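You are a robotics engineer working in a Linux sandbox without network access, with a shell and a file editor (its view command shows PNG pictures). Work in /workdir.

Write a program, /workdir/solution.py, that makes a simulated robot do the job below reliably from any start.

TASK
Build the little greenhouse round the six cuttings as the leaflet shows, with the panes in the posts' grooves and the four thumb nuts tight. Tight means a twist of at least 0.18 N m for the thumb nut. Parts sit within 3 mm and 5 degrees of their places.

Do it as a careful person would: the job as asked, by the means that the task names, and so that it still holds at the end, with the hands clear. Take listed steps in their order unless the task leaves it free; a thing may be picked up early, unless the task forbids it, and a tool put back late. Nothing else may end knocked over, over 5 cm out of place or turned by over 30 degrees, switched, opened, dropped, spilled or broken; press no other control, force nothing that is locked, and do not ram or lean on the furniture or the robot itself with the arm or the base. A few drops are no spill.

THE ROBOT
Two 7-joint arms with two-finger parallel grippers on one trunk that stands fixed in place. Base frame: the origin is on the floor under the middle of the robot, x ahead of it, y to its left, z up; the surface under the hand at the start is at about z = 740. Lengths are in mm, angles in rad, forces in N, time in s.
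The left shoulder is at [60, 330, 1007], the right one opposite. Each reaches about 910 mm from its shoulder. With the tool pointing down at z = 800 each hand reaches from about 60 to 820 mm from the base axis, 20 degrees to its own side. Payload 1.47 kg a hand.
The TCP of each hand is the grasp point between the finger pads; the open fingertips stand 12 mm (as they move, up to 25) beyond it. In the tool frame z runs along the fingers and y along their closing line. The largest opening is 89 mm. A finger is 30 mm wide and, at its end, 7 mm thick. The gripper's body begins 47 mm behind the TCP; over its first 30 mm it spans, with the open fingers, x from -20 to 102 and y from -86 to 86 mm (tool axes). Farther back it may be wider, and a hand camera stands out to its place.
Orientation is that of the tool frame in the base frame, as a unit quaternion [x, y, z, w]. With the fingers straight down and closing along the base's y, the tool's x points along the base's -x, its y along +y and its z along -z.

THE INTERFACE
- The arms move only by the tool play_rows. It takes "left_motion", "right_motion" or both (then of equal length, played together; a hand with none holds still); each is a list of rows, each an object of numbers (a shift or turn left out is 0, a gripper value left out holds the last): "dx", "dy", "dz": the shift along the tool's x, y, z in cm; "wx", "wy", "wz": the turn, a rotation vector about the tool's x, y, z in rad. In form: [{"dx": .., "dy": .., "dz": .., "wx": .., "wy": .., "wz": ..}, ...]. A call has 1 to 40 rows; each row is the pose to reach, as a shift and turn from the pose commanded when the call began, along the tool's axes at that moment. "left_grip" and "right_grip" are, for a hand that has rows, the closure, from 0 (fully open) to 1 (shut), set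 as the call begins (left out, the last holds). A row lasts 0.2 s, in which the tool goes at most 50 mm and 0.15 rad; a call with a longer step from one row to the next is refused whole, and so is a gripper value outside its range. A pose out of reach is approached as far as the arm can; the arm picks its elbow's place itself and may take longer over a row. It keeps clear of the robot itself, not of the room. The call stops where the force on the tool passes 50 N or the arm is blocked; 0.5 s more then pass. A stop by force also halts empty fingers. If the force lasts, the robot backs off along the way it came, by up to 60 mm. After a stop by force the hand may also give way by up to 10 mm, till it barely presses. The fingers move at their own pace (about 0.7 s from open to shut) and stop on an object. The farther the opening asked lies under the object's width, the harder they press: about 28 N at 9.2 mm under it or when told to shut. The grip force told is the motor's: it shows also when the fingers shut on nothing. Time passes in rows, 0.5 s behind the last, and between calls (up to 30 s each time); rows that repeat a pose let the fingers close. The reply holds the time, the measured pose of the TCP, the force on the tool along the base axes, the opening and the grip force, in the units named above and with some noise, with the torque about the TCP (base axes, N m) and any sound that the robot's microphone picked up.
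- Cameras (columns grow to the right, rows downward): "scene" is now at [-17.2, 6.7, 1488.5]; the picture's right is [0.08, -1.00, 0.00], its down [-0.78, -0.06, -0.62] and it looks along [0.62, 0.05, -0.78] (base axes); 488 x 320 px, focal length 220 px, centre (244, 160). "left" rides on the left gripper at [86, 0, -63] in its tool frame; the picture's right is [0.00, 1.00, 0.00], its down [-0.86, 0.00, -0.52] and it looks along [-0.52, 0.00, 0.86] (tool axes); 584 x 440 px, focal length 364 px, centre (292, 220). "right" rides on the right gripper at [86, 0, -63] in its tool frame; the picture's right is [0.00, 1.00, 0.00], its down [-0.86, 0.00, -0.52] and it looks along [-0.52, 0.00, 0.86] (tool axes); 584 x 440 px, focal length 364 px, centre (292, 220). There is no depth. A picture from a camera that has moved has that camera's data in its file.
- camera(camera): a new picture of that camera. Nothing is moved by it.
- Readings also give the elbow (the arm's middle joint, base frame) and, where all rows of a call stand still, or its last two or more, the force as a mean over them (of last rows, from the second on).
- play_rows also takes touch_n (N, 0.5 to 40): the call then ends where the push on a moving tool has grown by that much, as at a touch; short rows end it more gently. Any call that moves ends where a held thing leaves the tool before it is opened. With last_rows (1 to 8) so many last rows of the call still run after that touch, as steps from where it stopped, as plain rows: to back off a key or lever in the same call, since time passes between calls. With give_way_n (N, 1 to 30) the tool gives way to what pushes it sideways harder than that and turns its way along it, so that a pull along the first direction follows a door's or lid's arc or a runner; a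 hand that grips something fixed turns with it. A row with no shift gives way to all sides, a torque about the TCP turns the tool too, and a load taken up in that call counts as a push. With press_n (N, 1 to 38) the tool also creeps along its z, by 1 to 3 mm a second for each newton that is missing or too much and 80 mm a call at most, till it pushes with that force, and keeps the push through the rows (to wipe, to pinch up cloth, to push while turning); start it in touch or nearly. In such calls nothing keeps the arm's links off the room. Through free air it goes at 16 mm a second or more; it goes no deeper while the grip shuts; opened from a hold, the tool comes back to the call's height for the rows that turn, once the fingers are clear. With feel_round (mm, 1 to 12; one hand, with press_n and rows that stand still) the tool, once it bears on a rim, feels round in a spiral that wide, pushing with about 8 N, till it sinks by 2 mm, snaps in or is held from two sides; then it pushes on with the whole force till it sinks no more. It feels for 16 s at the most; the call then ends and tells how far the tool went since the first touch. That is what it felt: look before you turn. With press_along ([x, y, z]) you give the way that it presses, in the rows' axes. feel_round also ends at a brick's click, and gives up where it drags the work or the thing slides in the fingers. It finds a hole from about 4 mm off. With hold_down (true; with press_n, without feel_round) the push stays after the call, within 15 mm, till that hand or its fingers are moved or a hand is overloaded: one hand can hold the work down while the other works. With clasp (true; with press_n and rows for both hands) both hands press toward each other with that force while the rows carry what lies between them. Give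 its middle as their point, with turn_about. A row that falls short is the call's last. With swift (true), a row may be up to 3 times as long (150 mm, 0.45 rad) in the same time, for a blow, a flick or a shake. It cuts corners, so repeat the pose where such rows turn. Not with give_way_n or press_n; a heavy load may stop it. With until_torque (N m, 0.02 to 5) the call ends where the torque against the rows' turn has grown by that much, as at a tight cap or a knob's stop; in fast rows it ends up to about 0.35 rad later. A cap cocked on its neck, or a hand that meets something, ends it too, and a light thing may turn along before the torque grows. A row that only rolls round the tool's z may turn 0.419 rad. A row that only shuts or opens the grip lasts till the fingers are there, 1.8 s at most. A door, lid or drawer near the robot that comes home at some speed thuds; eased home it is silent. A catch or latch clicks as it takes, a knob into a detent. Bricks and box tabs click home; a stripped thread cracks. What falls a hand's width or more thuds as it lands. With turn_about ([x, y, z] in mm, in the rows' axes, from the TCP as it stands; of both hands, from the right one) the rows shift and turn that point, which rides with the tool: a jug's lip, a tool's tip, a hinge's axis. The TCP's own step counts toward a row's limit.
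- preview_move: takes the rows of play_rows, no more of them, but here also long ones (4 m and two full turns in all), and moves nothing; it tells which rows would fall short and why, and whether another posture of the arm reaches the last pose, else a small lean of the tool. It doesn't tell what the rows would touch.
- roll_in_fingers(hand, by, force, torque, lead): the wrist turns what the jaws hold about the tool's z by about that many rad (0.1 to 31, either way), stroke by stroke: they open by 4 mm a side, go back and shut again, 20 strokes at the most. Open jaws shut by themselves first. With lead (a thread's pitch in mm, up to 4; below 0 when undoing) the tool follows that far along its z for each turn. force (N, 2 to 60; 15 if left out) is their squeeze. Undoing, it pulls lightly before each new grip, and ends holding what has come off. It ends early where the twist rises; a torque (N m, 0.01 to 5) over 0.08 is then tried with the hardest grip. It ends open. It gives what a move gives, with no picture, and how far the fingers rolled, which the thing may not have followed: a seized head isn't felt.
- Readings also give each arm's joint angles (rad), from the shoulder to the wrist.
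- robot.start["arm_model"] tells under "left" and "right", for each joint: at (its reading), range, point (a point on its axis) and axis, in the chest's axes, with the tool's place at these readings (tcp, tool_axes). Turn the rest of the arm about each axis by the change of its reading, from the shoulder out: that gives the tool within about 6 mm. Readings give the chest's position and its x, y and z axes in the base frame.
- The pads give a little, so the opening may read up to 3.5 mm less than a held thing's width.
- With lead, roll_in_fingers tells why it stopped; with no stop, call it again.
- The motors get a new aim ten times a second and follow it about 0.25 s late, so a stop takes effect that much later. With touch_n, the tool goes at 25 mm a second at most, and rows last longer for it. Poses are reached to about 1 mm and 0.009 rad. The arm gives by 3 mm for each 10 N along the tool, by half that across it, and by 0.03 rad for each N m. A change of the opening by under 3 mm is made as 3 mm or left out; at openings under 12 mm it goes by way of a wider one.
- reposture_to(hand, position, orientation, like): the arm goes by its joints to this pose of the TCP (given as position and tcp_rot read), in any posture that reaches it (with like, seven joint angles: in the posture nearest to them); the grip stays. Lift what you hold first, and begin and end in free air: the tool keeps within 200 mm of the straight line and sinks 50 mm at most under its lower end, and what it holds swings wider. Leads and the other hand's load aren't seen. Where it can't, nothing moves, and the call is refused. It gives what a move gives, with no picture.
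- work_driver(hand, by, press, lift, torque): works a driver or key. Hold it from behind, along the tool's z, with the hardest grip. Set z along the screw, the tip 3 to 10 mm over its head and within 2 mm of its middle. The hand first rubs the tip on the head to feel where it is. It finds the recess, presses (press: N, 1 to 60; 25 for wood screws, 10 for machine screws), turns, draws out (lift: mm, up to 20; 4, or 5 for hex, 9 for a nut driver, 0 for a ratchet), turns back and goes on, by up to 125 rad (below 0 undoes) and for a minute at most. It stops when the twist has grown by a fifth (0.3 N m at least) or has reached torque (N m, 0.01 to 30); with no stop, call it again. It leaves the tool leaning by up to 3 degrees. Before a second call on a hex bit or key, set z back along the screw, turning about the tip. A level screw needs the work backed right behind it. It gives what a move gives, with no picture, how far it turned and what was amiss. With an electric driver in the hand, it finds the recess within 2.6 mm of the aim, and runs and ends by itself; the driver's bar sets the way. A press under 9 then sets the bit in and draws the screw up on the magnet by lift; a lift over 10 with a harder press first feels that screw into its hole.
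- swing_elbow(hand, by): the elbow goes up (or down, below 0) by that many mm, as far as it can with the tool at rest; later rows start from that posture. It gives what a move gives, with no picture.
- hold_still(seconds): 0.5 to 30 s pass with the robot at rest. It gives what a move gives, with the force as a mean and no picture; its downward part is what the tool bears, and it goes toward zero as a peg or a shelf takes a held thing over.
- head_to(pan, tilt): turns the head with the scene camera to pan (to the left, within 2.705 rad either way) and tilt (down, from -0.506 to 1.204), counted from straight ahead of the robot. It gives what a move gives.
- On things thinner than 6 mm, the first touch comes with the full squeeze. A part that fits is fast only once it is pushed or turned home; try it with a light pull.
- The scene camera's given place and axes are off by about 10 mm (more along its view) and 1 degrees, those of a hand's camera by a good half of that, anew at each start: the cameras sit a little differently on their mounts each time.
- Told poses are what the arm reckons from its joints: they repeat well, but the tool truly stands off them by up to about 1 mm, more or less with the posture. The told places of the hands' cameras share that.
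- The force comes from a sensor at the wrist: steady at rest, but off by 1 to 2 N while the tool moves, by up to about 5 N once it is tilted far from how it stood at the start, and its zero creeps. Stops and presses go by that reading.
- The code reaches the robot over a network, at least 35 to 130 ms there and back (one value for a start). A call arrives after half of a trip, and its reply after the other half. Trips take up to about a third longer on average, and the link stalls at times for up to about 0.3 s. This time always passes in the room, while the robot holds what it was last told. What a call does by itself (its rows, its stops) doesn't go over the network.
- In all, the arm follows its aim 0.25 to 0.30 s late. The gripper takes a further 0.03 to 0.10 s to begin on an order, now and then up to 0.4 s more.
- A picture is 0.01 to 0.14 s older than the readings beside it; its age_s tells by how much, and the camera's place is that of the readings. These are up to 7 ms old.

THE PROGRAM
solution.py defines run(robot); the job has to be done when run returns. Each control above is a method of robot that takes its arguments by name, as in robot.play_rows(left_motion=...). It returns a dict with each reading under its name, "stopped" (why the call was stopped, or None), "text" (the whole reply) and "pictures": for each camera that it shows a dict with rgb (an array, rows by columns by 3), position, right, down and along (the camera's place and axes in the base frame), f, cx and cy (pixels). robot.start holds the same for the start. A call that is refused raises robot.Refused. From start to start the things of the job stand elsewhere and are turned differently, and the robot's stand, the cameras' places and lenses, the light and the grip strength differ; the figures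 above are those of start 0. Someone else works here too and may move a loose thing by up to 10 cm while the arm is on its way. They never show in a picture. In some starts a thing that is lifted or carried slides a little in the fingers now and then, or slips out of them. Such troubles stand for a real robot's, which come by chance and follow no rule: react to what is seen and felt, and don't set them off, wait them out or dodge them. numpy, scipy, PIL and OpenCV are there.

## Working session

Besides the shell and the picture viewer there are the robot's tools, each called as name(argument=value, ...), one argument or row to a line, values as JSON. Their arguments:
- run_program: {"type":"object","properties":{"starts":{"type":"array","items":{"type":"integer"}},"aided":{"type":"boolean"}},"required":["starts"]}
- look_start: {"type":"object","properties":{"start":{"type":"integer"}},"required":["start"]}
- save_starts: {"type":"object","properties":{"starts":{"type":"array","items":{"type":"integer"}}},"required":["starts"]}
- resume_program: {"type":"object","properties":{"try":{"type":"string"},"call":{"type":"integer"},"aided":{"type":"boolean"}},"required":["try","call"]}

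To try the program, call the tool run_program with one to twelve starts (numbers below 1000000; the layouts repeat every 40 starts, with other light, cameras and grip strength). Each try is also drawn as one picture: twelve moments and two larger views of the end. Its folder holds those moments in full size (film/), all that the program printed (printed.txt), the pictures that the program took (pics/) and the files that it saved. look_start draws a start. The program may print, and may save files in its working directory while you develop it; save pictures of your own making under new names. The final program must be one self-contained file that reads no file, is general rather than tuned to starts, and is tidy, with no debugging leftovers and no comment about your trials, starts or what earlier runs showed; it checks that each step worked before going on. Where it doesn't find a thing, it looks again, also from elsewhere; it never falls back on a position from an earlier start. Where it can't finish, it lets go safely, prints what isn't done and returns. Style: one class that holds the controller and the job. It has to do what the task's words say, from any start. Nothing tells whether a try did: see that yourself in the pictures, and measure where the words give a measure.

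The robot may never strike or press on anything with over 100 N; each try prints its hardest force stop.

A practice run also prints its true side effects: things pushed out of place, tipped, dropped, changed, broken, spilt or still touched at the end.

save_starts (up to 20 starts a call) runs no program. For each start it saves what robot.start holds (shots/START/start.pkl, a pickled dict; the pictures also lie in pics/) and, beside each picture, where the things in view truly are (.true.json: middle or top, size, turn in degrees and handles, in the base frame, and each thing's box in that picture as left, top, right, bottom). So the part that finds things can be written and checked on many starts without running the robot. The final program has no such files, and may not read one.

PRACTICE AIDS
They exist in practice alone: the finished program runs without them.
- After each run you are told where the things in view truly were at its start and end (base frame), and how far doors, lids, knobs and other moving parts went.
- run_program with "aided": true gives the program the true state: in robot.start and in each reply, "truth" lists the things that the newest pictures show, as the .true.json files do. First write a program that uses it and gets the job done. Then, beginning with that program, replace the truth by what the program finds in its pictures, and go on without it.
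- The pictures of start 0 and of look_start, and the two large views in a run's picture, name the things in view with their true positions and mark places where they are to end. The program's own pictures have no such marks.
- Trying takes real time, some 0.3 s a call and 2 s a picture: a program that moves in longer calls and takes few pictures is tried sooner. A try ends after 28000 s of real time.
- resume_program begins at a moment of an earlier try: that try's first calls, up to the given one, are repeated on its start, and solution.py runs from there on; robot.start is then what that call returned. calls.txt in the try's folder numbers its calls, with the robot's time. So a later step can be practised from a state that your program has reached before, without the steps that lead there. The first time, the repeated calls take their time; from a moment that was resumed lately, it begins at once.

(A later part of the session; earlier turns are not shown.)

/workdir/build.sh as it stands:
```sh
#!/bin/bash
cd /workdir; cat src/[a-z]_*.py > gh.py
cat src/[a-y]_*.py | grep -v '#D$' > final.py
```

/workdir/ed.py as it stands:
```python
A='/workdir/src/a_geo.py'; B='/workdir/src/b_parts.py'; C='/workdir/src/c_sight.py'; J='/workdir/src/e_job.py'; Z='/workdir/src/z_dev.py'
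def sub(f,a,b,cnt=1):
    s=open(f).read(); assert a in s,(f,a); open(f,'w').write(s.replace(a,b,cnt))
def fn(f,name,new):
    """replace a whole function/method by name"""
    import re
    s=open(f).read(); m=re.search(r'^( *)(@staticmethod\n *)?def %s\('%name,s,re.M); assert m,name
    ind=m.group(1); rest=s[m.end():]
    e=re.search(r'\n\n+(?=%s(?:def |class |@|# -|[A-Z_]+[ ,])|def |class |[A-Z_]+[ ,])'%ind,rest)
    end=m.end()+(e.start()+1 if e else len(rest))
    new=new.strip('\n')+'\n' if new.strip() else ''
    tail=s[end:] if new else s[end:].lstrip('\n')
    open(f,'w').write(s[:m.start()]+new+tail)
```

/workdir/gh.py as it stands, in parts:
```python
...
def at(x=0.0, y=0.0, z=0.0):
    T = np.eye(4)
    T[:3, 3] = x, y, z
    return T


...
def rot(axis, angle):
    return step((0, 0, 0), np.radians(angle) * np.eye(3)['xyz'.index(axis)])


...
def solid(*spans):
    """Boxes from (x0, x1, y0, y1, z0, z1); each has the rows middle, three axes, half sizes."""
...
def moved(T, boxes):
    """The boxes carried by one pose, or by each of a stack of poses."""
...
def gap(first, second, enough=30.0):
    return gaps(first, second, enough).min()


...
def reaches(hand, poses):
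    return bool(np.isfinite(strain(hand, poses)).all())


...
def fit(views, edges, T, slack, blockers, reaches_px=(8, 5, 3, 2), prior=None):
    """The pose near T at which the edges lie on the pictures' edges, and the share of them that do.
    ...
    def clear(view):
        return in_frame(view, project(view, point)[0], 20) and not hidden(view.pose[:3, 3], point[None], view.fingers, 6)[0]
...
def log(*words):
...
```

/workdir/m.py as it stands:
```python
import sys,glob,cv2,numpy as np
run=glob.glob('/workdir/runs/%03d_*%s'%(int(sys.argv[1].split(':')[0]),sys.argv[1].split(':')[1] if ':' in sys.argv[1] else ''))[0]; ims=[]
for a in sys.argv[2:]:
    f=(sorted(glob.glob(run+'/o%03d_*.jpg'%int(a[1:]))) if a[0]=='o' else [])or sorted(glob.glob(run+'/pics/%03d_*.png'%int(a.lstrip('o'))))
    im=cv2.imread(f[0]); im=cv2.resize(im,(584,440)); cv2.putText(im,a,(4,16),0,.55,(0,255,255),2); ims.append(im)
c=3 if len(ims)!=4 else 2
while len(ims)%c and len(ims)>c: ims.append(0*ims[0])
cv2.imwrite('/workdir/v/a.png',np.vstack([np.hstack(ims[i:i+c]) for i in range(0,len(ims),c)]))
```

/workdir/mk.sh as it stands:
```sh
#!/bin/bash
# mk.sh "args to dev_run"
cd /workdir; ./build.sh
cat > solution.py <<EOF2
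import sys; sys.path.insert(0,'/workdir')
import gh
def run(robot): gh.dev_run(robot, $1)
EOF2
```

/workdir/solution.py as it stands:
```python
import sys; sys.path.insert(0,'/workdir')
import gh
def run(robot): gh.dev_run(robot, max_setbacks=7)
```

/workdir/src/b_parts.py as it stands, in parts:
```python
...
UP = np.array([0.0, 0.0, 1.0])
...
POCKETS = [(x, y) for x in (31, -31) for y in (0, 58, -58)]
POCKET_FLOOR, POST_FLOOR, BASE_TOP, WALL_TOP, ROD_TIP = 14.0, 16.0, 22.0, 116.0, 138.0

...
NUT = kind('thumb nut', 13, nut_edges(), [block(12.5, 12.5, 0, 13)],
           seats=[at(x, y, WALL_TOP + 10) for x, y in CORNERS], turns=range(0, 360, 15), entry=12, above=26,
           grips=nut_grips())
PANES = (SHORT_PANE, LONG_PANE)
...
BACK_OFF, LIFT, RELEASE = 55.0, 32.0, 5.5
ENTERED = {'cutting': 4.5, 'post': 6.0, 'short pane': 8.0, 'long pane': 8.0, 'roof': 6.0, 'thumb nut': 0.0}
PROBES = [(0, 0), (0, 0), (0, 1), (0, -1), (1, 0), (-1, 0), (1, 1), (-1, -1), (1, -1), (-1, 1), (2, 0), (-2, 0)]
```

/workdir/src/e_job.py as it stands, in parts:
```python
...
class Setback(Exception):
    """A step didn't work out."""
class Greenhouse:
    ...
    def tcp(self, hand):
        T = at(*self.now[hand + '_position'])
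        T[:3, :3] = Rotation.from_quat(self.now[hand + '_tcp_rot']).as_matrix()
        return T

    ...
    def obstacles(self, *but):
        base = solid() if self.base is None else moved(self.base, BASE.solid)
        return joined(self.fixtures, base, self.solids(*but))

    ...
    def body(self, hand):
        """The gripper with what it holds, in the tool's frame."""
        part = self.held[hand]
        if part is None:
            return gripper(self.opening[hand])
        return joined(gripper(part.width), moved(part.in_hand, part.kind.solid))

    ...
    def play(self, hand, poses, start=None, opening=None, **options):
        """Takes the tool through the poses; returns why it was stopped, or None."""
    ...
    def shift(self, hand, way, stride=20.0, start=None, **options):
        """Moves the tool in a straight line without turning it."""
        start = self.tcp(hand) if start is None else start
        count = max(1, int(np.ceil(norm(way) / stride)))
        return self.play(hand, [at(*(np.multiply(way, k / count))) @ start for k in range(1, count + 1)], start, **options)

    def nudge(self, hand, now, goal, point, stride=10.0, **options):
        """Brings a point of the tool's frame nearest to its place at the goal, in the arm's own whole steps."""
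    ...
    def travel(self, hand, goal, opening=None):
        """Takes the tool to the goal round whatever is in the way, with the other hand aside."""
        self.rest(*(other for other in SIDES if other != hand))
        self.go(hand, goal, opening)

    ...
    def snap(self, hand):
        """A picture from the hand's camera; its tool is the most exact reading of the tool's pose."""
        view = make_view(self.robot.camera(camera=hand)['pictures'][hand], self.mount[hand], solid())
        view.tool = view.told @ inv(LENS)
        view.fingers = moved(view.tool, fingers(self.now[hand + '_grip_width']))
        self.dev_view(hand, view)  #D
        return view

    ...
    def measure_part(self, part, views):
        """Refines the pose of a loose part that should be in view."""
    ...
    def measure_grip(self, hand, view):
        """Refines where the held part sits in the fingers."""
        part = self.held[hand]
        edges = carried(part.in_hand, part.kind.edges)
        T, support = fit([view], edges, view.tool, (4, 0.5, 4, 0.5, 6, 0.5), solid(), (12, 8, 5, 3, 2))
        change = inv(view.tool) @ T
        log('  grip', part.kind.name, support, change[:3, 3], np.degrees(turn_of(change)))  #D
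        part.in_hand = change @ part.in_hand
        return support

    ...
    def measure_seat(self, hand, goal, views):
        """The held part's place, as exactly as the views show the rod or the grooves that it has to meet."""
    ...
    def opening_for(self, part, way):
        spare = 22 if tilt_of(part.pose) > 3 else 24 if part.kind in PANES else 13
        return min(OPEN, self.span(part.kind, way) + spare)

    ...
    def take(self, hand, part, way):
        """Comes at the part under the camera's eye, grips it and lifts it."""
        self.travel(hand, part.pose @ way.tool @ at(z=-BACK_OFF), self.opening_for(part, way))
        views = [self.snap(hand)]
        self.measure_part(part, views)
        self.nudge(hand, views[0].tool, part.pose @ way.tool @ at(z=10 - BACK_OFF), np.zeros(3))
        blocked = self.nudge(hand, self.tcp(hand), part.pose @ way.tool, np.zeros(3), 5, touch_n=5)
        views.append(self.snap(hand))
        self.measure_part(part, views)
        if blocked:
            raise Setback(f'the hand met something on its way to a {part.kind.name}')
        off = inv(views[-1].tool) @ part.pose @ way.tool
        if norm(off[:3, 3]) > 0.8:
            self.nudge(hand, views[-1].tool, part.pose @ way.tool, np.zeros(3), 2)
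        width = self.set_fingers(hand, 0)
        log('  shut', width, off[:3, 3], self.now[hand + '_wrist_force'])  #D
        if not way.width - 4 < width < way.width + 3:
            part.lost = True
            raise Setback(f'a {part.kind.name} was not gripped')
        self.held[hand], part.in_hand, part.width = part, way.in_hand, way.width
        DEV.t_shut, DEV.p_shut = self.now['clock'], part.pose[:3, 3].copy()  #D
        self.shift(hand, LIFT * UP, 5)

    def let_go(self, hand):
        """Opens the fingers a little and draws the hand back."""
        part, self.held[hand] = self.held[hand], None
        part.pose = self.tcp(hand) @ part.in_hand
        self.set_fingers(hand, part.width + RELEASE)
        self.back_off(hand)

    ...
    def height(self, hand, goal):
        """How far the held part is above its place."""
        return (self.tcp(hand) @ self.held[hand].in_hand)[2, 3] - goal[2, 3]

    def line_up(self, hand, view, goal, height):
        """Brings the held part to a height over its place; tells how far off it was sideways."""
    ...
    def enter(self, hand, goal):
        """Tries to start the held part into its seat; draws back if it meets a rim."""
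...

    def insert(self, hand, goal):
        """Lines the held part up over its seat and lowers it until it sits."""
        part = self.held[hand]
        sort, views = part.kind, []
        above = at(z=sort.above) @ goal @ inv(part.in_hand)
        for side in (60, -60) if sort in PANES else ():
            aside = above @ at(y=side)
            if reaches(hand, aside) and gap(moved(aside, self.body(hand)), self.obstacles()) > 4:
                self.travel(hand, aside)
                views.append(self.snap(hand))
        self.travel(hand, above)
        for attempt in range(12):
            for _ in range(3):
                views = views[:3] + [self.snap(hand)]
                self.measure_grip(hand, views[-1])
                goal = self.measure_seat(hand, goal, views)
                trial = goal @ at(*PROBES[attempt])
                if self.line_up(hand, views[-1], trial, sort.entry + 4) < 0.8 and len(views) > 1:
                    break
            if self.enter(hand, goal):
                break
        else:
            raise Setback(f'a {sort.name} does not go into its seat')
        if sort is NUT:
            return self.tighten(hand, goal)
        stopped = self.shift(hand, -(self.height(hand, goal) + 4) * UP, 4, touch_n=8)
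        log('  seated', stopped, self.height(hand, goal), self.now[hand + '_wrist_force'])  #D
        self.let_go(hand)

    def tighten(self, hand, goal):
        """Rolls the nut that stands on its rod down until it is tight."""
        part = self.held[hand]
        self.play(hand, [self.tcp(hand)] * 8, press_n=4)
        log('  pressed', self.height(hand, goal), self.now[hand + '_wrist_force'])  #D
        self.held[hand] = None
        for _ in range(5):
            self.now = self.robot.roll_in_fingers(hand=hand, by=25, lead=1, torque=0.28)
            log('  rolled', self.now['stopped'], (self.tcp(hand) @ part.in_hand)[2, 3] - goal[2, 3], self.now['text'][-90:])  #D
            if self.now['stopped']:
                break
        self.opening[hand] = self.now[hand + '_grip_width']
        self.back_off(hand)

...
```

View /workdir/v/a.png

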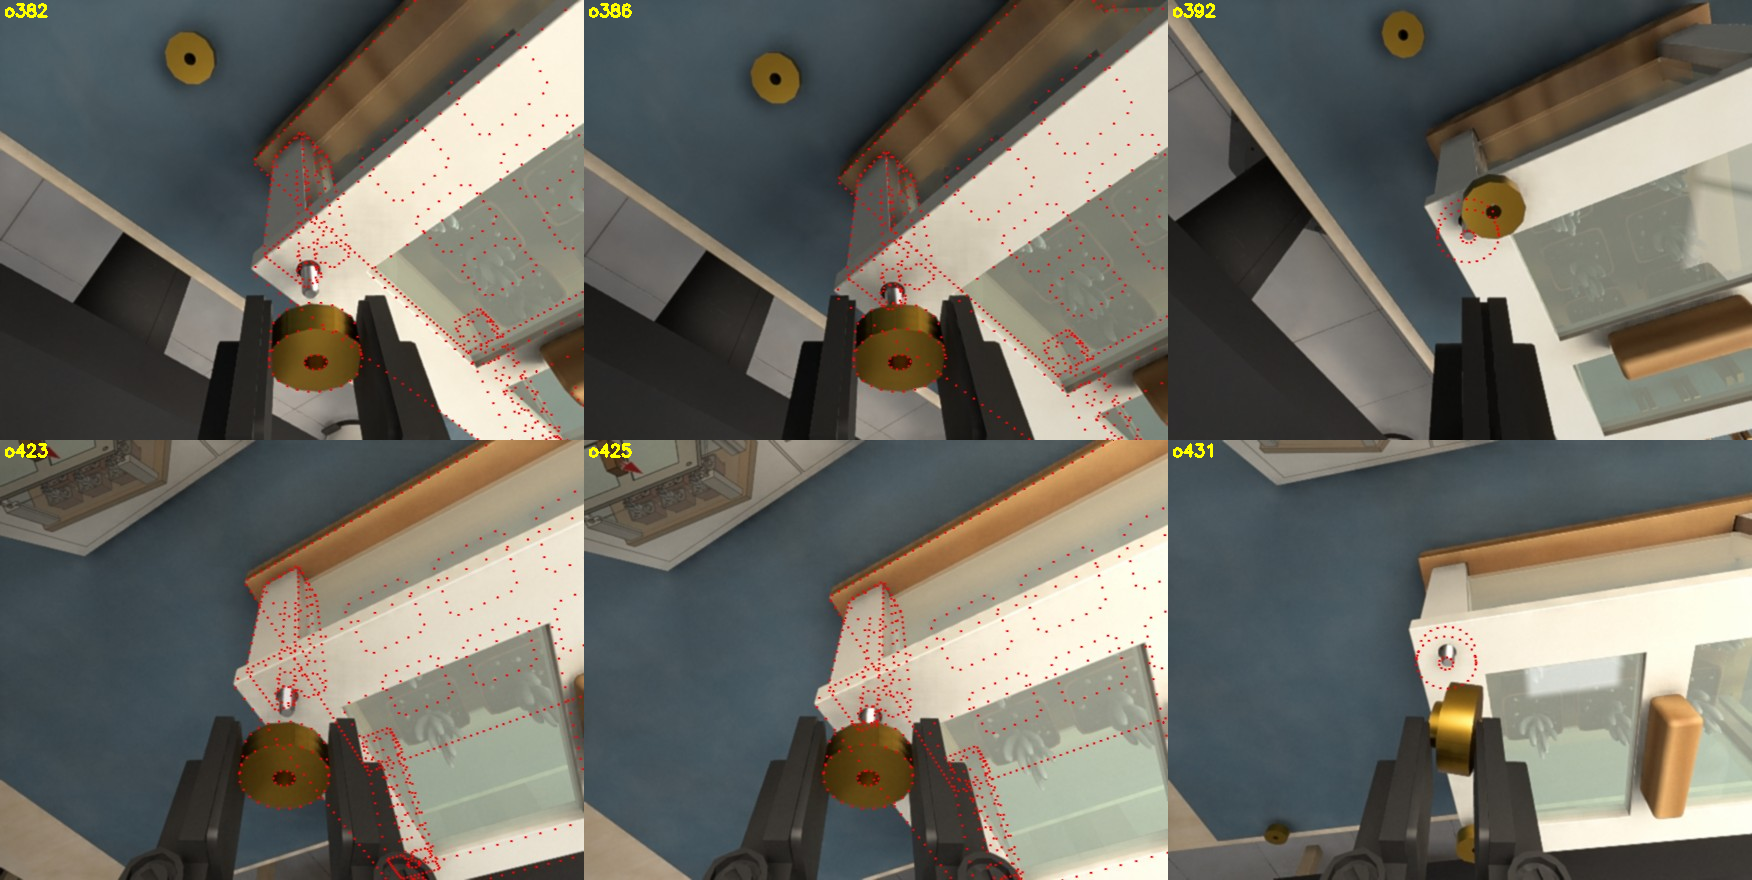

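```bash
cd /workdir && for s in 31 32 38; do d=$(ls -d runs/017_*$s); echo "--- $s"; grep -E 'move (post|cut)|enter|seated|SLIP|TRUE|SETB|truth|board|calib|drawn' $d/log.txt | cut -c1-110 | awk '{ $2=""; print }' | head -62 | grep -v 'move cut' ; done | cut -c1-100
```

```text
--- 31
16  calibrate left 5 0.22 [565.39 15.47 749.39]
37  calibrate right 5 0.40 [565.68 14.75 748.51]
47  board [-204. -448.] [352. 448.] [160. 0.06 0.] 212.00
61  enter None 5.51 [0.1, -0.1, -0.1] [0.02, 0.01, 0.01]
62  seated None -1.61 [-0.7, 0.2, 3.0]
65  truth err [1.4 0.8 -0.] yaw 0 tilt 0/0
80  enter None 6.01 [0.3, 0.0, -0.1] [0.0, 0.06, 0.0]
81  seated None -0.51 [-0.7, -0.2, 4.1]
84  truth err [-0.6 -1.2 -1.2] yaw -0 tilt 0/0
100  enter None 6.02 [0.3, -0.3, -0.4] [0.05, 0.03, 0.01]
101  seated None -1.32 [-0.1, 0.0, 2.8]
104  truth err [-0.5 -0.1 -1.2] yaw -0 tilt 0/0
119  enter None 6.46 [0.0, -0.8, 0.2] [0.05, 0.01, 0.02]
120  seated None -1.16 [0.4, -1.1, 2.9]
123  truth err [-0.8 -0.1 -0.3] yaw 0 tilt 0/0
141  enter None 5.64 [0.2, 0.1, -0.5] [-0.02, 0.03, -0.01]
142  seated None -0.24 [-0.6, -0.6, 4.1]
145  truth err [-0.3 -0.3 -1.2] yaw -0 tilt 0/0
147  SETBACK a cutting is not where it was
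149  TRUE [([464.0, -361.0, 791.0], -18.0, 0)]
165  enter None 6.44 [-0.2, -0.2, -0.7] [0.04, -0.02, -0.01]
166  seated touch@2 -0.34 [0.2, -0.1, -0.2]
169  truth err [0.6 1. -1.] yaw -0 tilt 0/0
169  move post left seat 0.84 0.00 [-135.71 342.81 0.78] [75.04 102.95 16.08]
186  enter touch@8 3.20 [-0.7, 0.2, -0.5] [0.01, 0.02, 0.01]
190  enter touch@7 2.44 [-0.1, -0.2, -0.3] [0.06, 0.05, 0.02]
194  enter None 7.48 [-0.1, 0.0, -0.5] [0.01, 0.0, 0.01]
195  seated touch@30 4.72 [-0.5, 0.1, 0.7]
198  truth err [0.3 0.4 -6.5] yaw 0 tilt 0/1
198  move post left seat 0.84 0.00 [-135.58 280.96 0.1] [-75.12 102.92 15.94]
214  enter None 7.57 [-0.2, 0.1, -0.2] [0.0, -0.03, 0.01]
215  seated touch@30 0.83 [-0.2, 0.2, 1.0]
218  truth err [0.7 1.1 -1.7] yaw 0 tilt 0/0
218  move post right seat 0.85 0.00 [-134.99 218. 0.01] [-74.92 -102.97 16.55]
232  enter None 7.44 [0.4, -0.4, -0.8] [0.06, 0.06, -0.01]
233  seated touch@30 6.36 [0.2, -0.5, -0.8]
236  truth err [0.7 -0.7 -1.9] yaw -0 tilt 0/0
236  move post left seat 2.14 0.25 [-135.72 405.29 1.38] [74.81 -103.1 16.25]
250  enter None 7.61 [-0.3, -0.6, -0.2] [0.08, 0.03, 0.04]
251  seated touch@30 4.80 [-1.6, 0.0, 0.5]
254  truth err [0.6 0.2 -5.7] yaw -0 tilt 0/1
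275  enter touch@3 -3.17 [0.6, -0.5, -0.9] [0.04, 0.07, -0.02]
281  enter touch@5 -2.39 [0.5, -0.5, -1.2] [0.04, 0.05, -0.01]
289  enter touch@3 -3.67 [-0.4, -0.4, -1.3] [0.04, 0.11, -0.02]
297  enter touch@3 -4.41 [3.3, -0.7, -2.2] [0.05, -0.16, -0.01]
305  enter touch@3 -5.74 [2.9, -0.9, -0.2] [0.0, -0.03, 0.02]
313  enter touch@3 -5.57 [2.2, -0.6, 0.4] [0.02, 0.02, 0.0]
317  enter touch@4 -3.41 [1.1, -0.3, -2.0] [0.03, 0.08, -0.01]
325  enter touch@4 -4.75 [0.6, -0.3, -1.9] [0.03, 0.08, -0.02]
333  enter touch@3 -2.63 [-0.8, -1.1, -1.4] [0.1, 0.11, -0.02]
341  enter touch@3 -4.19 [3.4, -0.4, -1.4] [0.05, -0.2, -0.02]
349  enter touch@3 -4.27 [0.3, 1.4, -1.0] [0.17, 0.02, 0.11]
357  enter touch@4 -2.78 [0.3, -0.4, -0.9] [0.02, 0.03, -0.02]
358  SETBACK a short pane does not go into its seat
--- 32
16  calibrate left 5 0.37 [565.13 -35.85 749.18]
37  calibrate right 5 0.35 [564.39 -35.44 747.05]
47  board [-200. -444.] [352. 448.] [160. 0.09 0.] 212.00
64  enter None 5.80 [0.2, -0.3, -0.4] [0.02, 0.04, 0.0]
65  seated None 0.70 [-1.0, -0.5, 7.0]
68  truth err [-1.2 -0.4 -3.1] yaw 1 tilt 0/0
84  enter None 6.03 [0.2, -0.1, -0.5] [0.01, 0.03, 0.0]
85  seated touch@2 0.57 [0.1, 0.0, 0.0]
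88  truth err [0. -0.7 -0.] yaw -0 tilt 0/0
104  enter None 6.41 [0.2, 0.1, 0.0] [-0.01, 0.04, 0.0]
105  seated None -1.21 [-0.6, 0.7, 3.2]
108  truth err [-1.6 -0.7 0.1] yaw 0 tilt 0/0
123  enter None 6.08 [0.2, -0.4, -0.4] [0.05, 0.04, 0.0]
124  seated None -0.08 [-1.3, -0.8, 6.3]
127  truth err [-1.9 0.4 -2.6] yaw -0 tilt 0/0
140  enter None 5.76 [0.2, -0.3, -0.4] [0.06, 0.03, 0.01]
141  seated None -0.26 [-0.8, -1.5, 5.9]
144  truth err [-0.9 0.3 -2.8] yaw -0 tilt 0/0
173  enter None 6.21 [0.4, -0.3, -0.7] [0.03, 0.06, 0.0]
174  seated None 0.29 [-1.9, -1.4, 6.2]
177  truth err [-0.1 0.6 0.1] yaw -0 tilt 0/0
177  move post left seat 0.84 0.00 [-135.31 340.7 0.2] [75.48 102.74 15.38]
194  enter None 7.25 [0.2, 0.3, -0.4] [-0.04, 0.03, -0.01]
195  seated touch@30 1.55 [0.6, 0.0, 0.6]
198  truth err [-0.1 -1. -2.1] yaw 0 tilt 0/0
198  move post left seat 0.84 0.00 [-134.35 280.91 0.84] [-75.08 103.01 15.56]
211  enter None 7.89 [-0.1, -0.1, 0.0] [0.03, 0.0, -0.01]
212  seated touch@30 6.31 [-0.8, -0.4, 0.5]
215  truth err [-0.3 -0.6 -7.1] yaw 0 tilt 0/1
215  move post right seat 0.85 0.00 [-134.96 218.85 0.77] [-74.73 -103.09 16.68]
229  enter touch@6 0.38 [0.2, -0.2, -0.2] [0.01, 0.04, -0.01]
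233  enter None 7.60 [0.3, -0.3, -0.2] [0.04, 0.04, 0.0]
234  seated touch@30 5.40 [0.5, -0.4, -0.2]
237  truth err [0. 0.6 -0.3] yaw 0 tilt 0/0
237  move post left seat 3.38 1.00 [-134.1 402.91 -0.2] [75.09 -102.94 15.97]
253  enter None 7.72 [0.3, 0.1, -0.4] [0.0, 0.07, 0.0]
254  seated touch@30 5.58 [0.3, 0.1, 1.0]
257  truth err [0.4 -0.8 -6.6] yaw 0 tilt 0/1
276  enter touch@3 -4.61 [0.7, -0.7, 1.0] [0.03, 0.04, -0.02]
284  enter touch@4 -2.11 [0.7, -0.3, 0.0] [0.05, 0.12, -0.01]
292  enter touch@5 -1.21 [0.1, -0.1, 0.2] [0.05, 0.09, 0.01]
298  enter touch@3 -3.06 [0.4, -0.4, 0.7] [0.06, 0.06, -0.01]
306  enter touch@4 -2.92 [0.5, -0.5, 0.8] [0.05, 0.07, -0.03]
312  enter touch@4 -2.50 [0.2, -0.5, 0.7] [0.05, 0.03, -0.02]
320  enter touch@4 -1.34 [0.3, -0.4, 0.4] [0.1, 0.05, -0.02]
328  enter touch@5 -1.80 [0.2, -0.4, 0.3] [0.06, 0.11, -0.02]
336  enter touch@7 -0.62 [3.0, -0.4, -0.2] [0.07, -0.21, -0.02]
344  enter touch@5 -1.51 [0.4, -0.1, 0.5] [0.1, 0.04, -0.03]
352  enter touch@7 1.39 [3.2, -0.8, -0.8] [0.07, -0.17, 0.01]
358  enter touch@8 3.07 [3.4, -0.5, 0.1] [0.05, -0.14, 0.01]
359  SETBACK a short pane does not go into its seat
--- 38
16  calibrate left 5 0.13 [564.51 -35.31 748.89]
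37  calibrate right 5 0.17 [564.02 -34.79 747.76]
47  board [-204. -448.] [352. 448.] [160. -0.34 0.] 212.00
60  enter None 5.40 [-0.1, -0.1, -0.3] [0.01, -0.01, 0.0]
61  seated None -0.50 [-1.5, -0.7, 5.8]
64  truth err [-1. -0.7 -1.6] yaw 0 tilt 0/0
78  enter None 5.66 [0.0, 0.1, -0.3] [-0.01, -0.01, 0.0]
79  seated None -0.46 [-0.5, -0.5, 4.7]
82  truth err [-1. -0.6 -1.6] yaw 0 tilt 0/0
96  enter None 6.13 [-0.1, -0.2, -0.1] [0.02, -0.02, 0.01]
97  seated None -0.33 [-0.9, -0.6, 4.2]
100  truth err [-1. 0.1 -1.7] yaw 0 tilt 0/0
117  enter None 5.74 [0.4, 0.1, -0.2] [-0.06, 0.04, 0.01]
118  seated None -0.93 [-0.2, -0.1, 4.1]
121  truth err [-0.5 -0.9 -0.6] yaw 0 tilt 0/0
137  enter None 5.95 [0.0, 0.1, -0.3] [-0.02, -0.01, 0.0]
138  seated None -0.55 [-0.6, -0.2, 3.8]
141  truth err [-1.8 0.3 -1.6] yaw 0 tilt 0/0
157  enter None 5.69 [0.3, -0.1, -0.5] [-0.04, 0.06, 0.0]
158  seated None -0.68 [-1.0, 0.2, 3.8]
161  truth err [-1.3 -0.9 -0.3] yaw 0 tilt 0/0
175  move post left seat 0.84 0.00 [-135.01 342.68 0.44] [74.93 103.11 15.63]
188  enter None 7.79 [0.2, 0.6, -0.4] [-0.08, 0.04, 0.01]
189  seated touch@30 5.11 [-0.1, 0.5, 0.2]
192  truth err [-0.5 -0.4 -6.7] yaw -0 tilt 0/1
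192  move post left seat 0.84 0.00 [-134.82 281.2 0.12] [-74.94 103.05 15.96]
208  enter None 6.96 [0.3, 0.3, -0.3] [-0.04, 0.04, 0.0]
209  seated touch@30 0.24 [0.2, 0.1, 0.1]
212  truth err [-0.4 -0.2 -1.3] yaw 0 tilt 0/0
212  move post right seat 0.85 0.00 [-135.25 218.93 -0.01] [-74.89 -103. 16.54]
226  enter None 7.72 [0.0, -0.2, -0.1] [0.03, -0.01, 0.01]
227  seated touch@30 0.78 [-0.2, -0.1, 0.6]
230  truth err [-0.4 -0.6 -1.5] yaw 0 tilt 0/0
230  move post left seat 3.39 1.00 [-134.69 403.99 1.12] [75.33 -102.78 15.9]
245  enter None 7.41 [0.4, 0.0, -0.5] [0.0, 0.04, 0.0]
246  seated touch@30 4.99 [0.1, 0.6, 0.6]
249  truth err [0.1 -0. -6.6] yaw 0 tilt 0/1
270  enter touch@4 -2.11 [0.1, 0.0, 0.3] [-0.01, 0.01, 0.0]
274  enter None 9.31 [-0.1, 0.0, -0.3] [0.0, -0.03, 0.01]
275  seated touch@23 2.10 [-0.5, -0.3, 1.0]
278  truth err [-0.2 0.7 -1.4] yaw 0 tilt 1/0
294  enter None 9.73 [-0.1, 0.0, -0.4] [-0.01, -0.02, 0.0]
295  seated None 1.38 [-0.5, -1.2, 6.2]
298  truth err [0.5 -0.4 -2.1] yaw 0 tilt 1/0
317  enter touch@8 4.48 [-0.2, -1.0, -0.1] [-0.03, 0.01, 0.01]
323  enter None 9.55 [-0.3, -0.1, -0.6] [0.01, -0.06, 0.0]
324  seated None -1.20 [1.2, 1.0, 2.7]
327  truth err [0.2 -0.4 -1.3] yaw 0 tilt 0/0
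343  enter None 8.75 [-0.2, -0.2, -0.8] [0.04, -0.03, 0.0]
344  seated None 0.52 [-1.1, -0.4, 6.2]
347  truth err [-1.6 -1.2 -1.7] yaw -0 tilt 0/0
367  enter None 7.67 [0.3, -0.1, -2.2] [0.02, 0.04, 0.01]
368  seated touch@5 3.23 [-0.1, 0.1, -0.3]
371  truth err [0.1 -0.3 -4.1] yaw 0 tilt 0/1
388  enter None 2.18 [-0.2, -0.4, -0.8] [0.06, -0.03, 0.0]
392  truth err far
```

```bash
cd /workdir && cat > e1.py <<'EOF'
from ed import *
sub(J,'''        log('  seated', stopped, self.height(hand, goal), self.now[hand + '_wrist_force'])  #D
''','''        log('  seated', stopped, self.height(hand, goal), self.now[hand + '_wrist_force'])  #D
        for _ in range(2):
            if self.height(hand, goal) > 3:
                self.feel(hand, 3)
                log('  felt', self.height(hand, goal))  #D
''')
sub(J,'''    def insert(self, hand, goal):''','''    def feel(self, hand, radius):
        """Presses the held part down and feels round for its hole."""
        start = self.tcp(hand)
        self.play(hand, [start] * 2, press_n=8, feel_round=radius, press_along=(-start[2, :3]).tolist())
        log('  feel', self.now['clock'], (self.tcp(hand) - start)[:3, 3], self.now[hand + '_wrist_force'], self.now['text'].split('head pan')[-1][20:])  #D

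    def insert(self, hand, goal):''')
EOF
python3 e1.py; grep '== stage' runs/017_start3[128]/log.txt; ./mk.sh "first=3,last=6,state='/workdir/runs/017_start32/state2.pkl'"
```

```text
runs/017_start31/log.txt:47 75s == stage 0 done; cpu 14
runs/017_start31/log.txt:47 75s == stage 1 done; cpu 0
runs/017_start31/log.txt:169 276s == stage 2 done; cpu 3
runs/017_start31/log.txt:254 420s == stage 3 done; cpu 2
runs/017_start32/log.txt:49 91s == stage 0 done; cpu 14
runs/017_start32/log.txt:49 91s == stage 1 done; cpu 0
runs/017_start32/log.txt:177 289s == stage 2 done; cpu 3
runs/017_start32/log.txt:257 428s == stage 3 done; cpu 2
runs/017_start38/log.txt:47 75s == stage 0 done; cpu 14
runs/017_start38/log.txt:47 75s == stage 1 done; cpu 0
runs/017_start38/log.txt:161 269s == stage 2 done; cpu 3
runs/017_start38/log.txt:249 421s == stage 3 done; cpu 2
runs/017_start38/log.txt:298 498s == stage 4 done; cpu 1
runs/017_start38/log.txt:347 580s == stage 5 done; cpu 1
runs/017_start38/log.txt:371 614s == stage 6 done; cpu 0
runs/017_start38/log.txt:462 837s == stage 7 done; cpu 8
runs/017_start38/log.txt:463 840s == stage 8 done; cpu 0
```

resume_program(
  try="017_start32",
  call=177,
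  aided=true,
)

```text
start 32: the program ran to its end; ended at 738 s after 284 calls; force stops 0; side effects: gh pane0 is still touched; picture: runs/018_start32/film.png
truly, at the start (base frame, mm): cocoon cutting middle [412.0, -206.0, 791.0], turned -74.0 degrees; cocoon cutting middle [385.0, -291.0, 791.0], turned -36.0 degrees; cocoon cutting middle [378.0, -466.0, 791.0], turned 148.0 degrees; cocoon cutting middle [584.0, -219.0, 791.0], turned 37.0 degrees; cocoon cutting middle [481.0, -282.0, 791.0], turned -124.0 degrees; cocoon cutting middle [457.0, -450.0, 791.0], turned -44.0 degrees; corner post middle [430.0, 370.0, 799.0], turned 0.0 degrees; corner post middle [430.0, 308.0, 799.0], turned -180.0 degrees; corner post middle [430.0, 246.0, 799.0], turned -90.0 degrees; corner post middle [430.0, 184.0, 799.0], turned 90.0 degrees; long pane middle [685.0, -335.0, 796.0], turned -90.0 degrees; long pane middle [640.0, -335.0, 796.0], turned -90.0 degrees; short pane middle [595.0, -335.0, 796.0], turned -90.0 degrees; short pane middle [550.0, -335.0, 796.0], turned -90.0 degrees; greenhouse roof middle [597.0, 301.0, 765.0], turned 9.0 degrees; thumb nut middle [651.0, 153.0, 755.0], turned -74.0 degrees
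truly, at the end (base frame, mm): cocoon cutting middle [590.0, -38.0, 805.0], turned -92.0 degrees; cocoon cutting middle [527.0, -93.0, 805.0], turned -92.0 degrees; cocoon cutting middle [589.0, -95.0, 805.0], turned -92.0 degrees; cocoon cutting middle [592.0, 18.0, 805.0], turned 88.0 degrees; cocoon cutting middle [529.0, 20.0, 805.0], turned -2.0 degrees; cocoon cutting middle [529.0, -36.0, 805.0], turned -1.0 degrees; corner post middle [630.0, -143.0, 816.0], turned 90.0 degrees; corner post middle [637.0, 64.0, 821.0], turned -162.0 degrees; corner post middle [487.0, 68.0, 816.0], turned -93.0 degrees; corner post middle [480.0, -138.0, 816.0], turned -2.0 degrees; long pane middle [622.0, -48.0, 910.0], turned 94.0 degrees; long pane middle [484.0, -34.0, 818.0], turned 89.0 degrees; short pane middle [561.0, 64.0, 818.0], turned -3.0 degrees; short pane middle [555.0, -141.0, 818.0], turned -2.0 degrees; greenhouse roof middle [597.0, 301.0, 765.0], turned 9.0 degrees; thumb nut middle [651.0, 153.0, 755.0], turned -74.0 degrees
Setback: a long pane does not go into its seat
FAILED Setback('a long pane does not go into its seat')
```

```bash
cd /workdir && d=runs/018_start32; grep -E 'move|enter|seated|feel|felt|SLIP|TRUE|SETB|truth|base' $d/log.txt | cut -c1-260 | head -48; python3 m.py 18 o186 o190 o193 2>&1 | tail -1; ls $d/o*done*
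```

```text
177 289s move post left seat 0.84 0.00 [-135.31 340.7 0.2] [75.48 102.74 15.38]
187 307s  base 0.67 [-0.81 -2.1 -0.26] [565.11 -36.52 748.79] 0.01
189 308s  base 0.66 [-0.13 0.03 -0.16] [564.98 -36.49 748.63] 0.05
191 310s  base 0.65 [-0.1 -0.13 -0.13] [564.88 -36.61 748.5] 0.07
192 312s  enter None 7.13 [0.6, 0.2, -0.1] [-0.03, 0.09, -0.01]
193 319s  seated touch@30 6.97 [0.3, 0.3, 1.3]
194 331s  feel 331.20 [-5.6 2.5 -3.2] [1.0, 0.7, 0.0] 
194 331s  felt 3.80
195 340s  feel 339.70 [0.1 3.2 -0.5] [2.1, 1.1, 0.1] 
195 340s  felt 3.30
198 343s  truth err [4.9 -6.1 -7.2] yaw 0 tilt 0/1
198 343s move post left seat 0.84 0.00 [-134.34 281.12 0.97] [-75.1 103. 15.55]
208 358s  base 0.61 [-2.6 4.69 0.34] [562.28 -31.92 748.84] 0.93
210 360s  base 0.63 [-0.2 0.14 -0.23] [562.08 -31.78 748.61] 1.01
212 363s  enter None 7.08 [0.2, 0.1, -0.5] [-0.01, 0.05, -0.01]
213 370s  seated touch@30 0.72 [0.0, 0.2, 0.6]
216 373s  truth err [-0.5 0.2 -1.7] yaw 0 tilt 0/0
216 373s move post right seat 0.85 0.00 [-132.17 214.88 0.45] [-73.12 -104.22 16.79]
226 394s  base 0.61 [-0.39 1.09 0.13] [561.69 -30.69 748.74] 0.97
228 395s  base 0.61 [0.12 0.03 0.13] [561.82 -30.66 748.87] 0.98
230 396s  base 0.61 [-0. -0.01 -0.09] [561.81 -30.67 748.78] 0.96
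231 399s  enter None 8.00 [0.5, -0.4, 0.0] [0.05, 0.08, 0.0]
232 406s  seated touch@30 1.00 [0.1, -0.3, 0.9]
235 409s  truth err [-0.2 0.4 -0.5] yaw -0 tilt 0/0
235 409s move post left seat 3.38 1.00 [-131.18 399.01 0.22] [76.79 -101.66 16.09]
245 429s  base 0.62 [0.24 -1.81 -0.47] [562.05 -32.48 748.31] 0.97
247 430s  base 0.65 [0.05 0.07 -0.01] [562.09 -32.41 748.3] 0.98
249 432s  base 0.65 [-0.01 0.04 0.] [562.08 -32.37 748.31] 0.98
250 434s  enter None 7.98 [0.3, 0.1, -0.3] [0.01, 0.05, 0.0]
251 441s  seated touch@30 5.62 [-0.2, 0.2, 0.6]
252 448s  feel 447.80 [-1. 0.9 -5.3] [0.3, 0.3, 0.9] 
252 448s  felt 0.34
255 451s  truth err [1. -0.9 -1.7] yaw -0 tilt 0/0
255 451s move short pane right seat 1.06 0.06 [-12.33 -301.72 -0.52] [1.82 -102.94 22.2]
270 477s  base 0.66 [-1.68 1.23 -1.34] [560.4 -31.13 746.96] 0.93
272 479s  base 0.55 [0.32 0.01 -0.03] [560.72 -31.12 746.93] 0.96
274 480s  base 0.56 [-0.02 -0.02 -0.07] [560.7 -31.14 746.87] 0.98
276 483s  enter touch@7 2.91 [0.7, -0.4, -0.1] [0.06, 0.13, -0.02]
278 485s  base 0.56 [-0.01 0.04 -0.16] [560.69 -31.11 746.7] 0.99
280 486s  base 0.57 [-0.06 0. -0.01] [560.63 -31.11 746.69] 0.99
282 487s  base 0.57 [-0.01 0.04 -0.1] [560.62 -31.07 746.59] 0.99
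284 491s  enter None 8.74 [3.1, -0.3, 1.0] [0.07, -0.02, -0.02]
285 496s  seated touch@23 4.47 [4.0, -1.0, -1.0]
286 505s  feel 505.30 [0.9 1. -1.4] [-0.4, -1.8, 1.7] 
286 505s  felt 3.09
287 523s  feel 522.60 [-0.3 -1. -0.6] [-2.9, -1.0, 9.3] 
287 523s  felt 2.49
290 526s  truth err [5.1 3. -2.4] yaw 1 tilt 1/0
IndexError: list index out of range
runs/018_start32/o198_done.jpg
runs/018_start32/o216_done.jpg
runs/018_start32/o235_done.jpg
runs/018_start32/o255_done.jpg
runs/018_start32/o290_done.jpg
runs/018_start32/o330_done.jpg
runs/018_start32/o354_done.jpg
```

```bash
cd /workdir && ls runs/018_start32/pics | head -12 | tr '\n' ' '; python3 m.py 18:32 o191 o198 o249 o255
```

```text
209_right.json 209_right.png 213_left.json 213_left.png 216_left.json 216_left.png 220_left.json 220_left.png 222_left.json 222_left.png 224_left.json 224_left.png 
```

View /workdir/v/a.png

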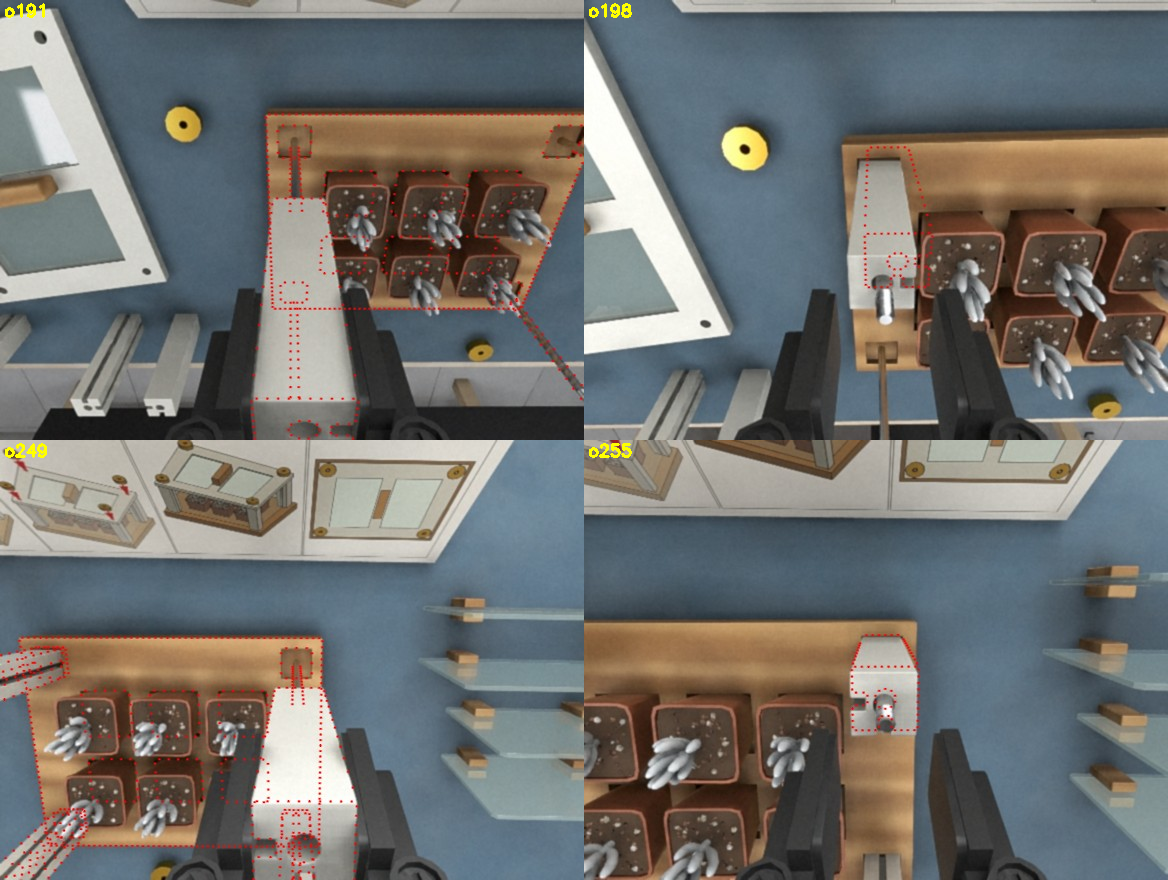

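```bash
cd /workdir && cat > e1.py <<'EOF'
from ed import *
sub(B,"POCKET_FLOOR, POST_FLOOR, BASE_TOP, WALL_TOP, ROD_TIP = 14.0, 16.0, 22.0, 116.0, 138.0","POCKET_FLOOR, POST_FLOOR, BASE_TOP, WALL_TOP, ROD_TIP = 14.0, 17.0, 22.0, 117.0, 138.0")
sub(B,"turns=range(0, 360, 15), entry=12, above=26","turns=range(0, 360, 15), entry=11, above=26")
sub(B,"PROBES = [","ROUND = [(1, 0), (1, 1), (0, 1), (-1, 1), (-1, 0), (-1, -1), (0, -1), (1, -1), (1, 0), (0, 0), (0, 0)]\nPROBES = [")
fn(J,'feel','''
    def press(self, hand, goal, radius=0, force=3):
        """Presses the held part down lightly while moving it round; tells how far above its place it ends."""
        start = self.tcp(hand)
        places = [at(radius * x, radius * y) @ start for x, y in ROUND for _ in range(2)] if radius else [start] * 6
        self.play(hand, places, start, press_n=force, press_along=(-start[2, :3]).tolist())
        log('  press', radius, self.height(hand, goal), (self.tcp(hand) - start)[:3, 3], self.now[hand + '_wrist_force'])  #D
        return self.height(hand, goal)

    def look_from(self, hand, poses, count=9):
        """Pictures from the first few of these poses of the tool that are within reach and clear."""
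        views = []
        for T in poses:
            if len(views) < count and reaches(hand, T) and gap(moved(T, self.body(hand)), self.obstacles()) > 4:
                self.travel(hand, T)
                views.append(self.snap(hand))
        return views
''')
fn(J,'insert','''
    def insert(self, hand, goal):
        """Lines the held part up over its seat and lowers it until it sits."""
        part = self.held[hand]
        sort, views = part.kind, []
        above = at(z=sort.above) @ goal @ inv(part.in_hand)
        if sort in PANES:
            views = self.look_from(hand, [above @ at(y=side) for side in (60, -60)])
        if sort is NUT:
            views = self.look_from(hand, [above @ rot('z', turn) for turn in (90, -90, 60, -60)], 1)
        self.travel(hand, above)
        for attempt in range(12):
            for _ in range(3):
                views = views[:3] + [self.snap(hand)]
                self.measure_grip(hand, views[-1])
                goal = self.measure_seat(hand, goal, views)
                trial = goal @ at(*PROBES[attempt])
                if self.line_up(hand, views[-1], trial, sort.entry + 4) < 0.8 and len(views) > 1:
                    break
            if sort is NUT or self.enter(hand, goal):
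                break
        else:
            raise Setback(f'a {sort.name} does not go into its seat')
        stopped = self.shift(hand, -(self.height(hand, goal) + 4) * UP, 4, touch_n=3)
        log('  touched', stopped, self.height(hand, goal), self.now[hand + '_wrist_force'])  #D
        if not any(self.press(hand, goal, radius) < (8.5 if sort is NUT else 2.3) for radius in (0, 1, 1, 2, 1)):
            raise Setback(f'a {sort.name} does not go home')
        if sort is NUT:
            return self.tighten(hand, goal)
        self.let_go(hand)
''')
sub(J,'''        self.play(hand, [self.tcp(hand)] * 8, press_n=4)
        log('  pressed', self.height(hand, goal), self.now[hand + '_wrist_force'])  #D
''','')
sub(J,'''        self.travel(hand, part.pose @ way.tool @ at(z=-BACK_OFF), self.opening_for(part, way))
        views = [self.snap(hand)]
        self.measure_part(part, views)
        self.nudge(hand, views[0].tool,''','''        near, views = part.pose @ way.tool @ at(z=-BACK_OFF), []
        if part.kind is NUT:
            views = self.look_from(hand, [near @ rot('z', turn) for turn in (90, -90, 60, -60)], 1)
        self.travel(hand, near, self.opening_for(part, way))
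        views.append(self.snap(hand))
        self.measure_part(part, views)
        self.nudge(hand, views[-1].tool,''')
sub(J,'''        T, support = fit([view], edges, view.tool, (4, 0.5, 4, 0.5, 6, 0.5), solid(), (12, 8, 5, 3, 2))
''','''        slack = (4, 0.5, 0.01, 0.5, 0.5, 0.5) if part.kind is NUT else (4, 0.5, 4, 0.5, 6, 0.5)
        T, support = fit([view], edges, view.tool, slack, solid(), (12, 8, 5, 3, 2))
''')
sub(J,'''        self.held[hand], part.in_hand, part.width = part, way.in_hand, way.width
''','''        tool = self.snap(hand).tool if part.kind is NUT else None
        self.held[hand], part.in_hand, part.width = part, way.in_hand, way.width
        if part.kind is NUT:
            part.in_hand = at(*((inv(tool) @ part.pose - way.in_hand)[:3, 3] * (1, 0, 1))) @ way.in_hand
            log('  nut in hand', part.in_hand[:3, 3])  #D
''')
EOF
python3 e1.py; ./mk.sh "first=3,last=8,state='/workdir/runs/017_start32/state2.pkl'"
```

```text
(no output)
```

resume_program(
  try="017_start32",
  call=177,
  aided=true,
)

```text
start 32: the program ran to its end; ended at 381 s after 44 calls; force stops 0; side effects: gh post2 is still touched; picture: runs/019_start32/film.png
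truly, at the start (base frame, mm): cocoon cutting middle [412.0, -206.0, 791.0], turned -74.0 degrees; cocoon cutting middle [385.0, -291.0, 791.0], turned -36.0 degrees; cocoon cutting middle [378.0, -466.0, 791.0], turned 148.0 degrees; cocoon cutting middle [584.0, -219.0, 791.0], turned 37.0 degrees; cocoon cutting middle [481.0, -282.0, 791.0], turned -124.0 degrees; cocoon cutting middle [457.0, -450.0, 791.0], turned -44.0 degrees; corner post middle [430.0, 370.0, 799.0], turned 0.0 degrees; corner post middle [430.0, 308.0, 799.0], turned -180.0 degrees; corner post middle [430.0, 246.0, 799.0], turned -90.0 degrees; corner post middle [430.0, 184.0, 799.0], turned 90.0 degrees; long pane middle [685.0, -335.0, 796.0], turned -90.0 degrees; long pane middle [640.0, -335.0, 796.0], turned -90.0 degrees; short pane middle [595.0, -335.0, 796.0], turned -90.0 degrees; short pane middle [550.0, -335.0, 796.0], turned -90.0 degrees; greenhouse roof middle [597.0, 301.0, 765.0], turned 9.0 degrees; thumb nut middle [651.0, 153.0, 755.0], turned -74.0 degrees
truly, at the end (base frame, mm): cocoon cutting middle [597.0, -35.0, 805.0], turned -91.0 degrees; cocoon cutting middle [535.0, -93.0, 805.0], turned -90.0 degrees; cocoon cutting middle [597.0, -93.0, 805.0], turned -91.0 degrees; cocoon cutting middle [597.0, 22.0, 805.0], turned 90.0 degrees; cocoon cutting middle [534.0, 22.0, 805.0], turned -1.0 degrees; cocoon cutting middle [535.0, -34.0, 805.0], turned 0.0 degrees; corner post middle [430.0, 370.0, 799.0], turned 0.0 degrees; corner post middle [491.0, 68.0, 821.0], turned -90.0 degrees; corner post middle [430.0, 184.0, 799.0], turned 90.0 degrees; long pane middle [685.0, -335.0, 796.0], turned -90.0 degrees; long pane middle [640.0, -335.0, 796.0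], turned -90.0 degrees; short pane middle [595.0, -335.0, 796.0], turned -90.0 degrees; short pane middle [550.0, -335.0, 796.0], turned -90.0 degrees; greenhouse roof middle [597.0, 301.0, 765.0], turned 9.0 degrees; thumb nut middle [364.0, -30.0, 755.0], turned -30.0 degrees; thumb nut middle [423.0, -10.0, 755.0], turned 70.0 degrees
Setback: a post does not go home
FAILED Setback('a post does not go home')
```

```bash
cd /workdir && d=runs/019_start32; grep -E 'move|enter|touched|press|SLIP|TRUE|SETB|rolled|rod|nut|Error' $d/log.txt | cut -c1-120 | head -90
```

```text
177 289s move post left seat 0.84 0.00 [-135.31 340.7 0.2] [75.49 102.75 16.38]
194 314s  enter None 7.46 [0.2, 0.2, -0.4] [-0.03, 0.05, -0.01]
195 321s  touched touch@29 5.94 [0.2, -0.2, 0.2]
196 323s  press 0 5.84 [0. 0. -0.1] [-1.1, 0.8, 3.3]
197 328s  press 1 5.84 [0. 0.1 0.] [0.0, 0.6, 2.7]
198 333s  press 1 0.64 [0. -0.1 -5.2] [-0.3, 0.8, 2.6]
201 336s move post left seat 0.84 0.00 [-134.36 280.88 0.94] [-75.05 103.03 16.6]
215 355s  enter None 7.75 [0.2, 0.2, -0.2] [-0.03, 0.03, -0.01]
216 359s  touched touch@16 59.45 [0.2, 0.3, -0.7]
217 361s  press 0 55.46 [0.1 -0.3 -4.] [-3.0, 0.9, 1.5]
218 366s  press 1 43.15 [0. 0.1 -12.3] [-3.3, 0.4, 1.4]
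219 371s  press 1 32.45 [-0.2 0. -10.7] [-2.9, 1.1, 1.4]
220 376s  press 2 19.25 [0.5 0.4 -13.2] [0.5, 0.2, -0.5]
221 381s  press 1 5.45 [-0.2 -0.2 -13.8] [-0.3, 1.3, 2.2]
221 381s SETBACK a post does not go home
    self.work_off(lambda: self.loose(sort), lambda: self.next_move(self.loose(sort), self.free_seats(sort)))
    self.carry_out(move)
```

```bash
cd /workdir && cat > e1.py <<'EOF'
from ed import *
sub(J,"* UP, 4, touch_n=3)\n        log('  touched'","* UP, 4, touch_n=4 if sort is NUT else 9)\n        log('  touched'")
sub(J,"for radius in (0, 1, 1, 2, 1)):","for radius in (0, 2, 1, 2, 3, 2)):")
sub(J,"radius=0, force=3):","radius=0, force=2.5):")
EOF
python3 e1.py; ./mk.sh "first=3,last=8,state='/workdir/runs/017_start32/state2.pkl'"
```

```text
(no output)
```

resume_program(
  try="017_start32",
  call=177,
  aided=true,
)

```text
start 32: the program ran to its end; ended at 543 s after 179 calls; force stops 0; side effects: gh pane3 is still touched; picture: runs/020_start32/film.png
truly, at the start (base frame, mm): cocoon cutting middle [412.0, -206.0, 791.0], turned -74.0 degrees; cocoon cutting middle [385.0, -291.0, 791.0], turned -36.0 degrees; cocoon cutting middle [378.0, -466.0, 791.0], turned 148.0 degrees; cocoon cutting middle [584.0, -219.0, 791.0], turned 37.0 degrees; cocoon cutting middle [481.0, -282.0, 791.0], turned -124.0 degrees; cocoon cutting middle [457.0, -450.0, 791.0], turned -44.0 degrees; corner post middle [430.0, 370.0, 799.0], turned 0.0 degrees; corner post middle [430.0, 308.0, 799.0], turned -180.0 degrees; corner post middle [430.0, 246.0, 799.0], turned -90.0 degrees; corner post middle [430.0, 184.0, 799.0], turned 90.0 degrees; long pane middle [685.0, -335.0, 796.0], turned -90.0 degrees; long pane middle [640.0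, -335.0, 796.0], turned -90.0 degrees; short pane middle [595.0, -335.0, 796.0], turned -90.0 degrees; short pane middle [550.0, -335.0, 796.0], turned -90.0 degrees; greenhouse roof middle [597.0, 301.0, 765.0], turned 9.0 degrees; thumb nut middle [651.0, 153.0, 755.0], turned -74.0 degrees
truly, at the end (base frame, mm): cocoon cutting middle [596.0, -35.0, 805.0], turned -91.0 degrees; cocoon cutting middle [534.0, -93.0, 805.0], turned -90.0 degrees; cocoon cutting middle [596.0, -94.0, 805.0], turned -91.0 degrees; cocoon cutting middle [597.0, 21.0, 805.0], turned 90.0 degrees; cocoon cutting middle [533.0, 22.0, 805.0], turned -1.0 degrees; cocoon cutting middle [534.0, -35.0, 805.0], turned 0.0 degrees; corner post middle [639.0, -139.0, 816.0], turned 89.0 degrees; corner post middle [641.0, 67.0, 816.0], turned 180.0 degrees; corner post middle [491.0, 68.0, 816.0], turned -90.0 degrees; corner post middle [489.0, -138.0, 816.0], turned 2.0 degrees; long pane middle [685.0, -335.0, 796.0], turned -90.0 degrees; long pane middle [640.0, -335.0, 796.0], turned -90.0 degrees; short pane middle [595.0, -335.0, 796.0], turned -90.0 degrees; short pane middle [560.0, -134.0, 912.0], turned 3.0 degrees; greenhouse roof middle [597.0, 301.0, 765.0], turned 9.0 degrees; thumb nut middle [651.0, 153.0, 755.0], turned -74.0 degrees
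Setback: a short pane does not go into its seat
FAILED Setback('a short pane does not go into its seat')
```

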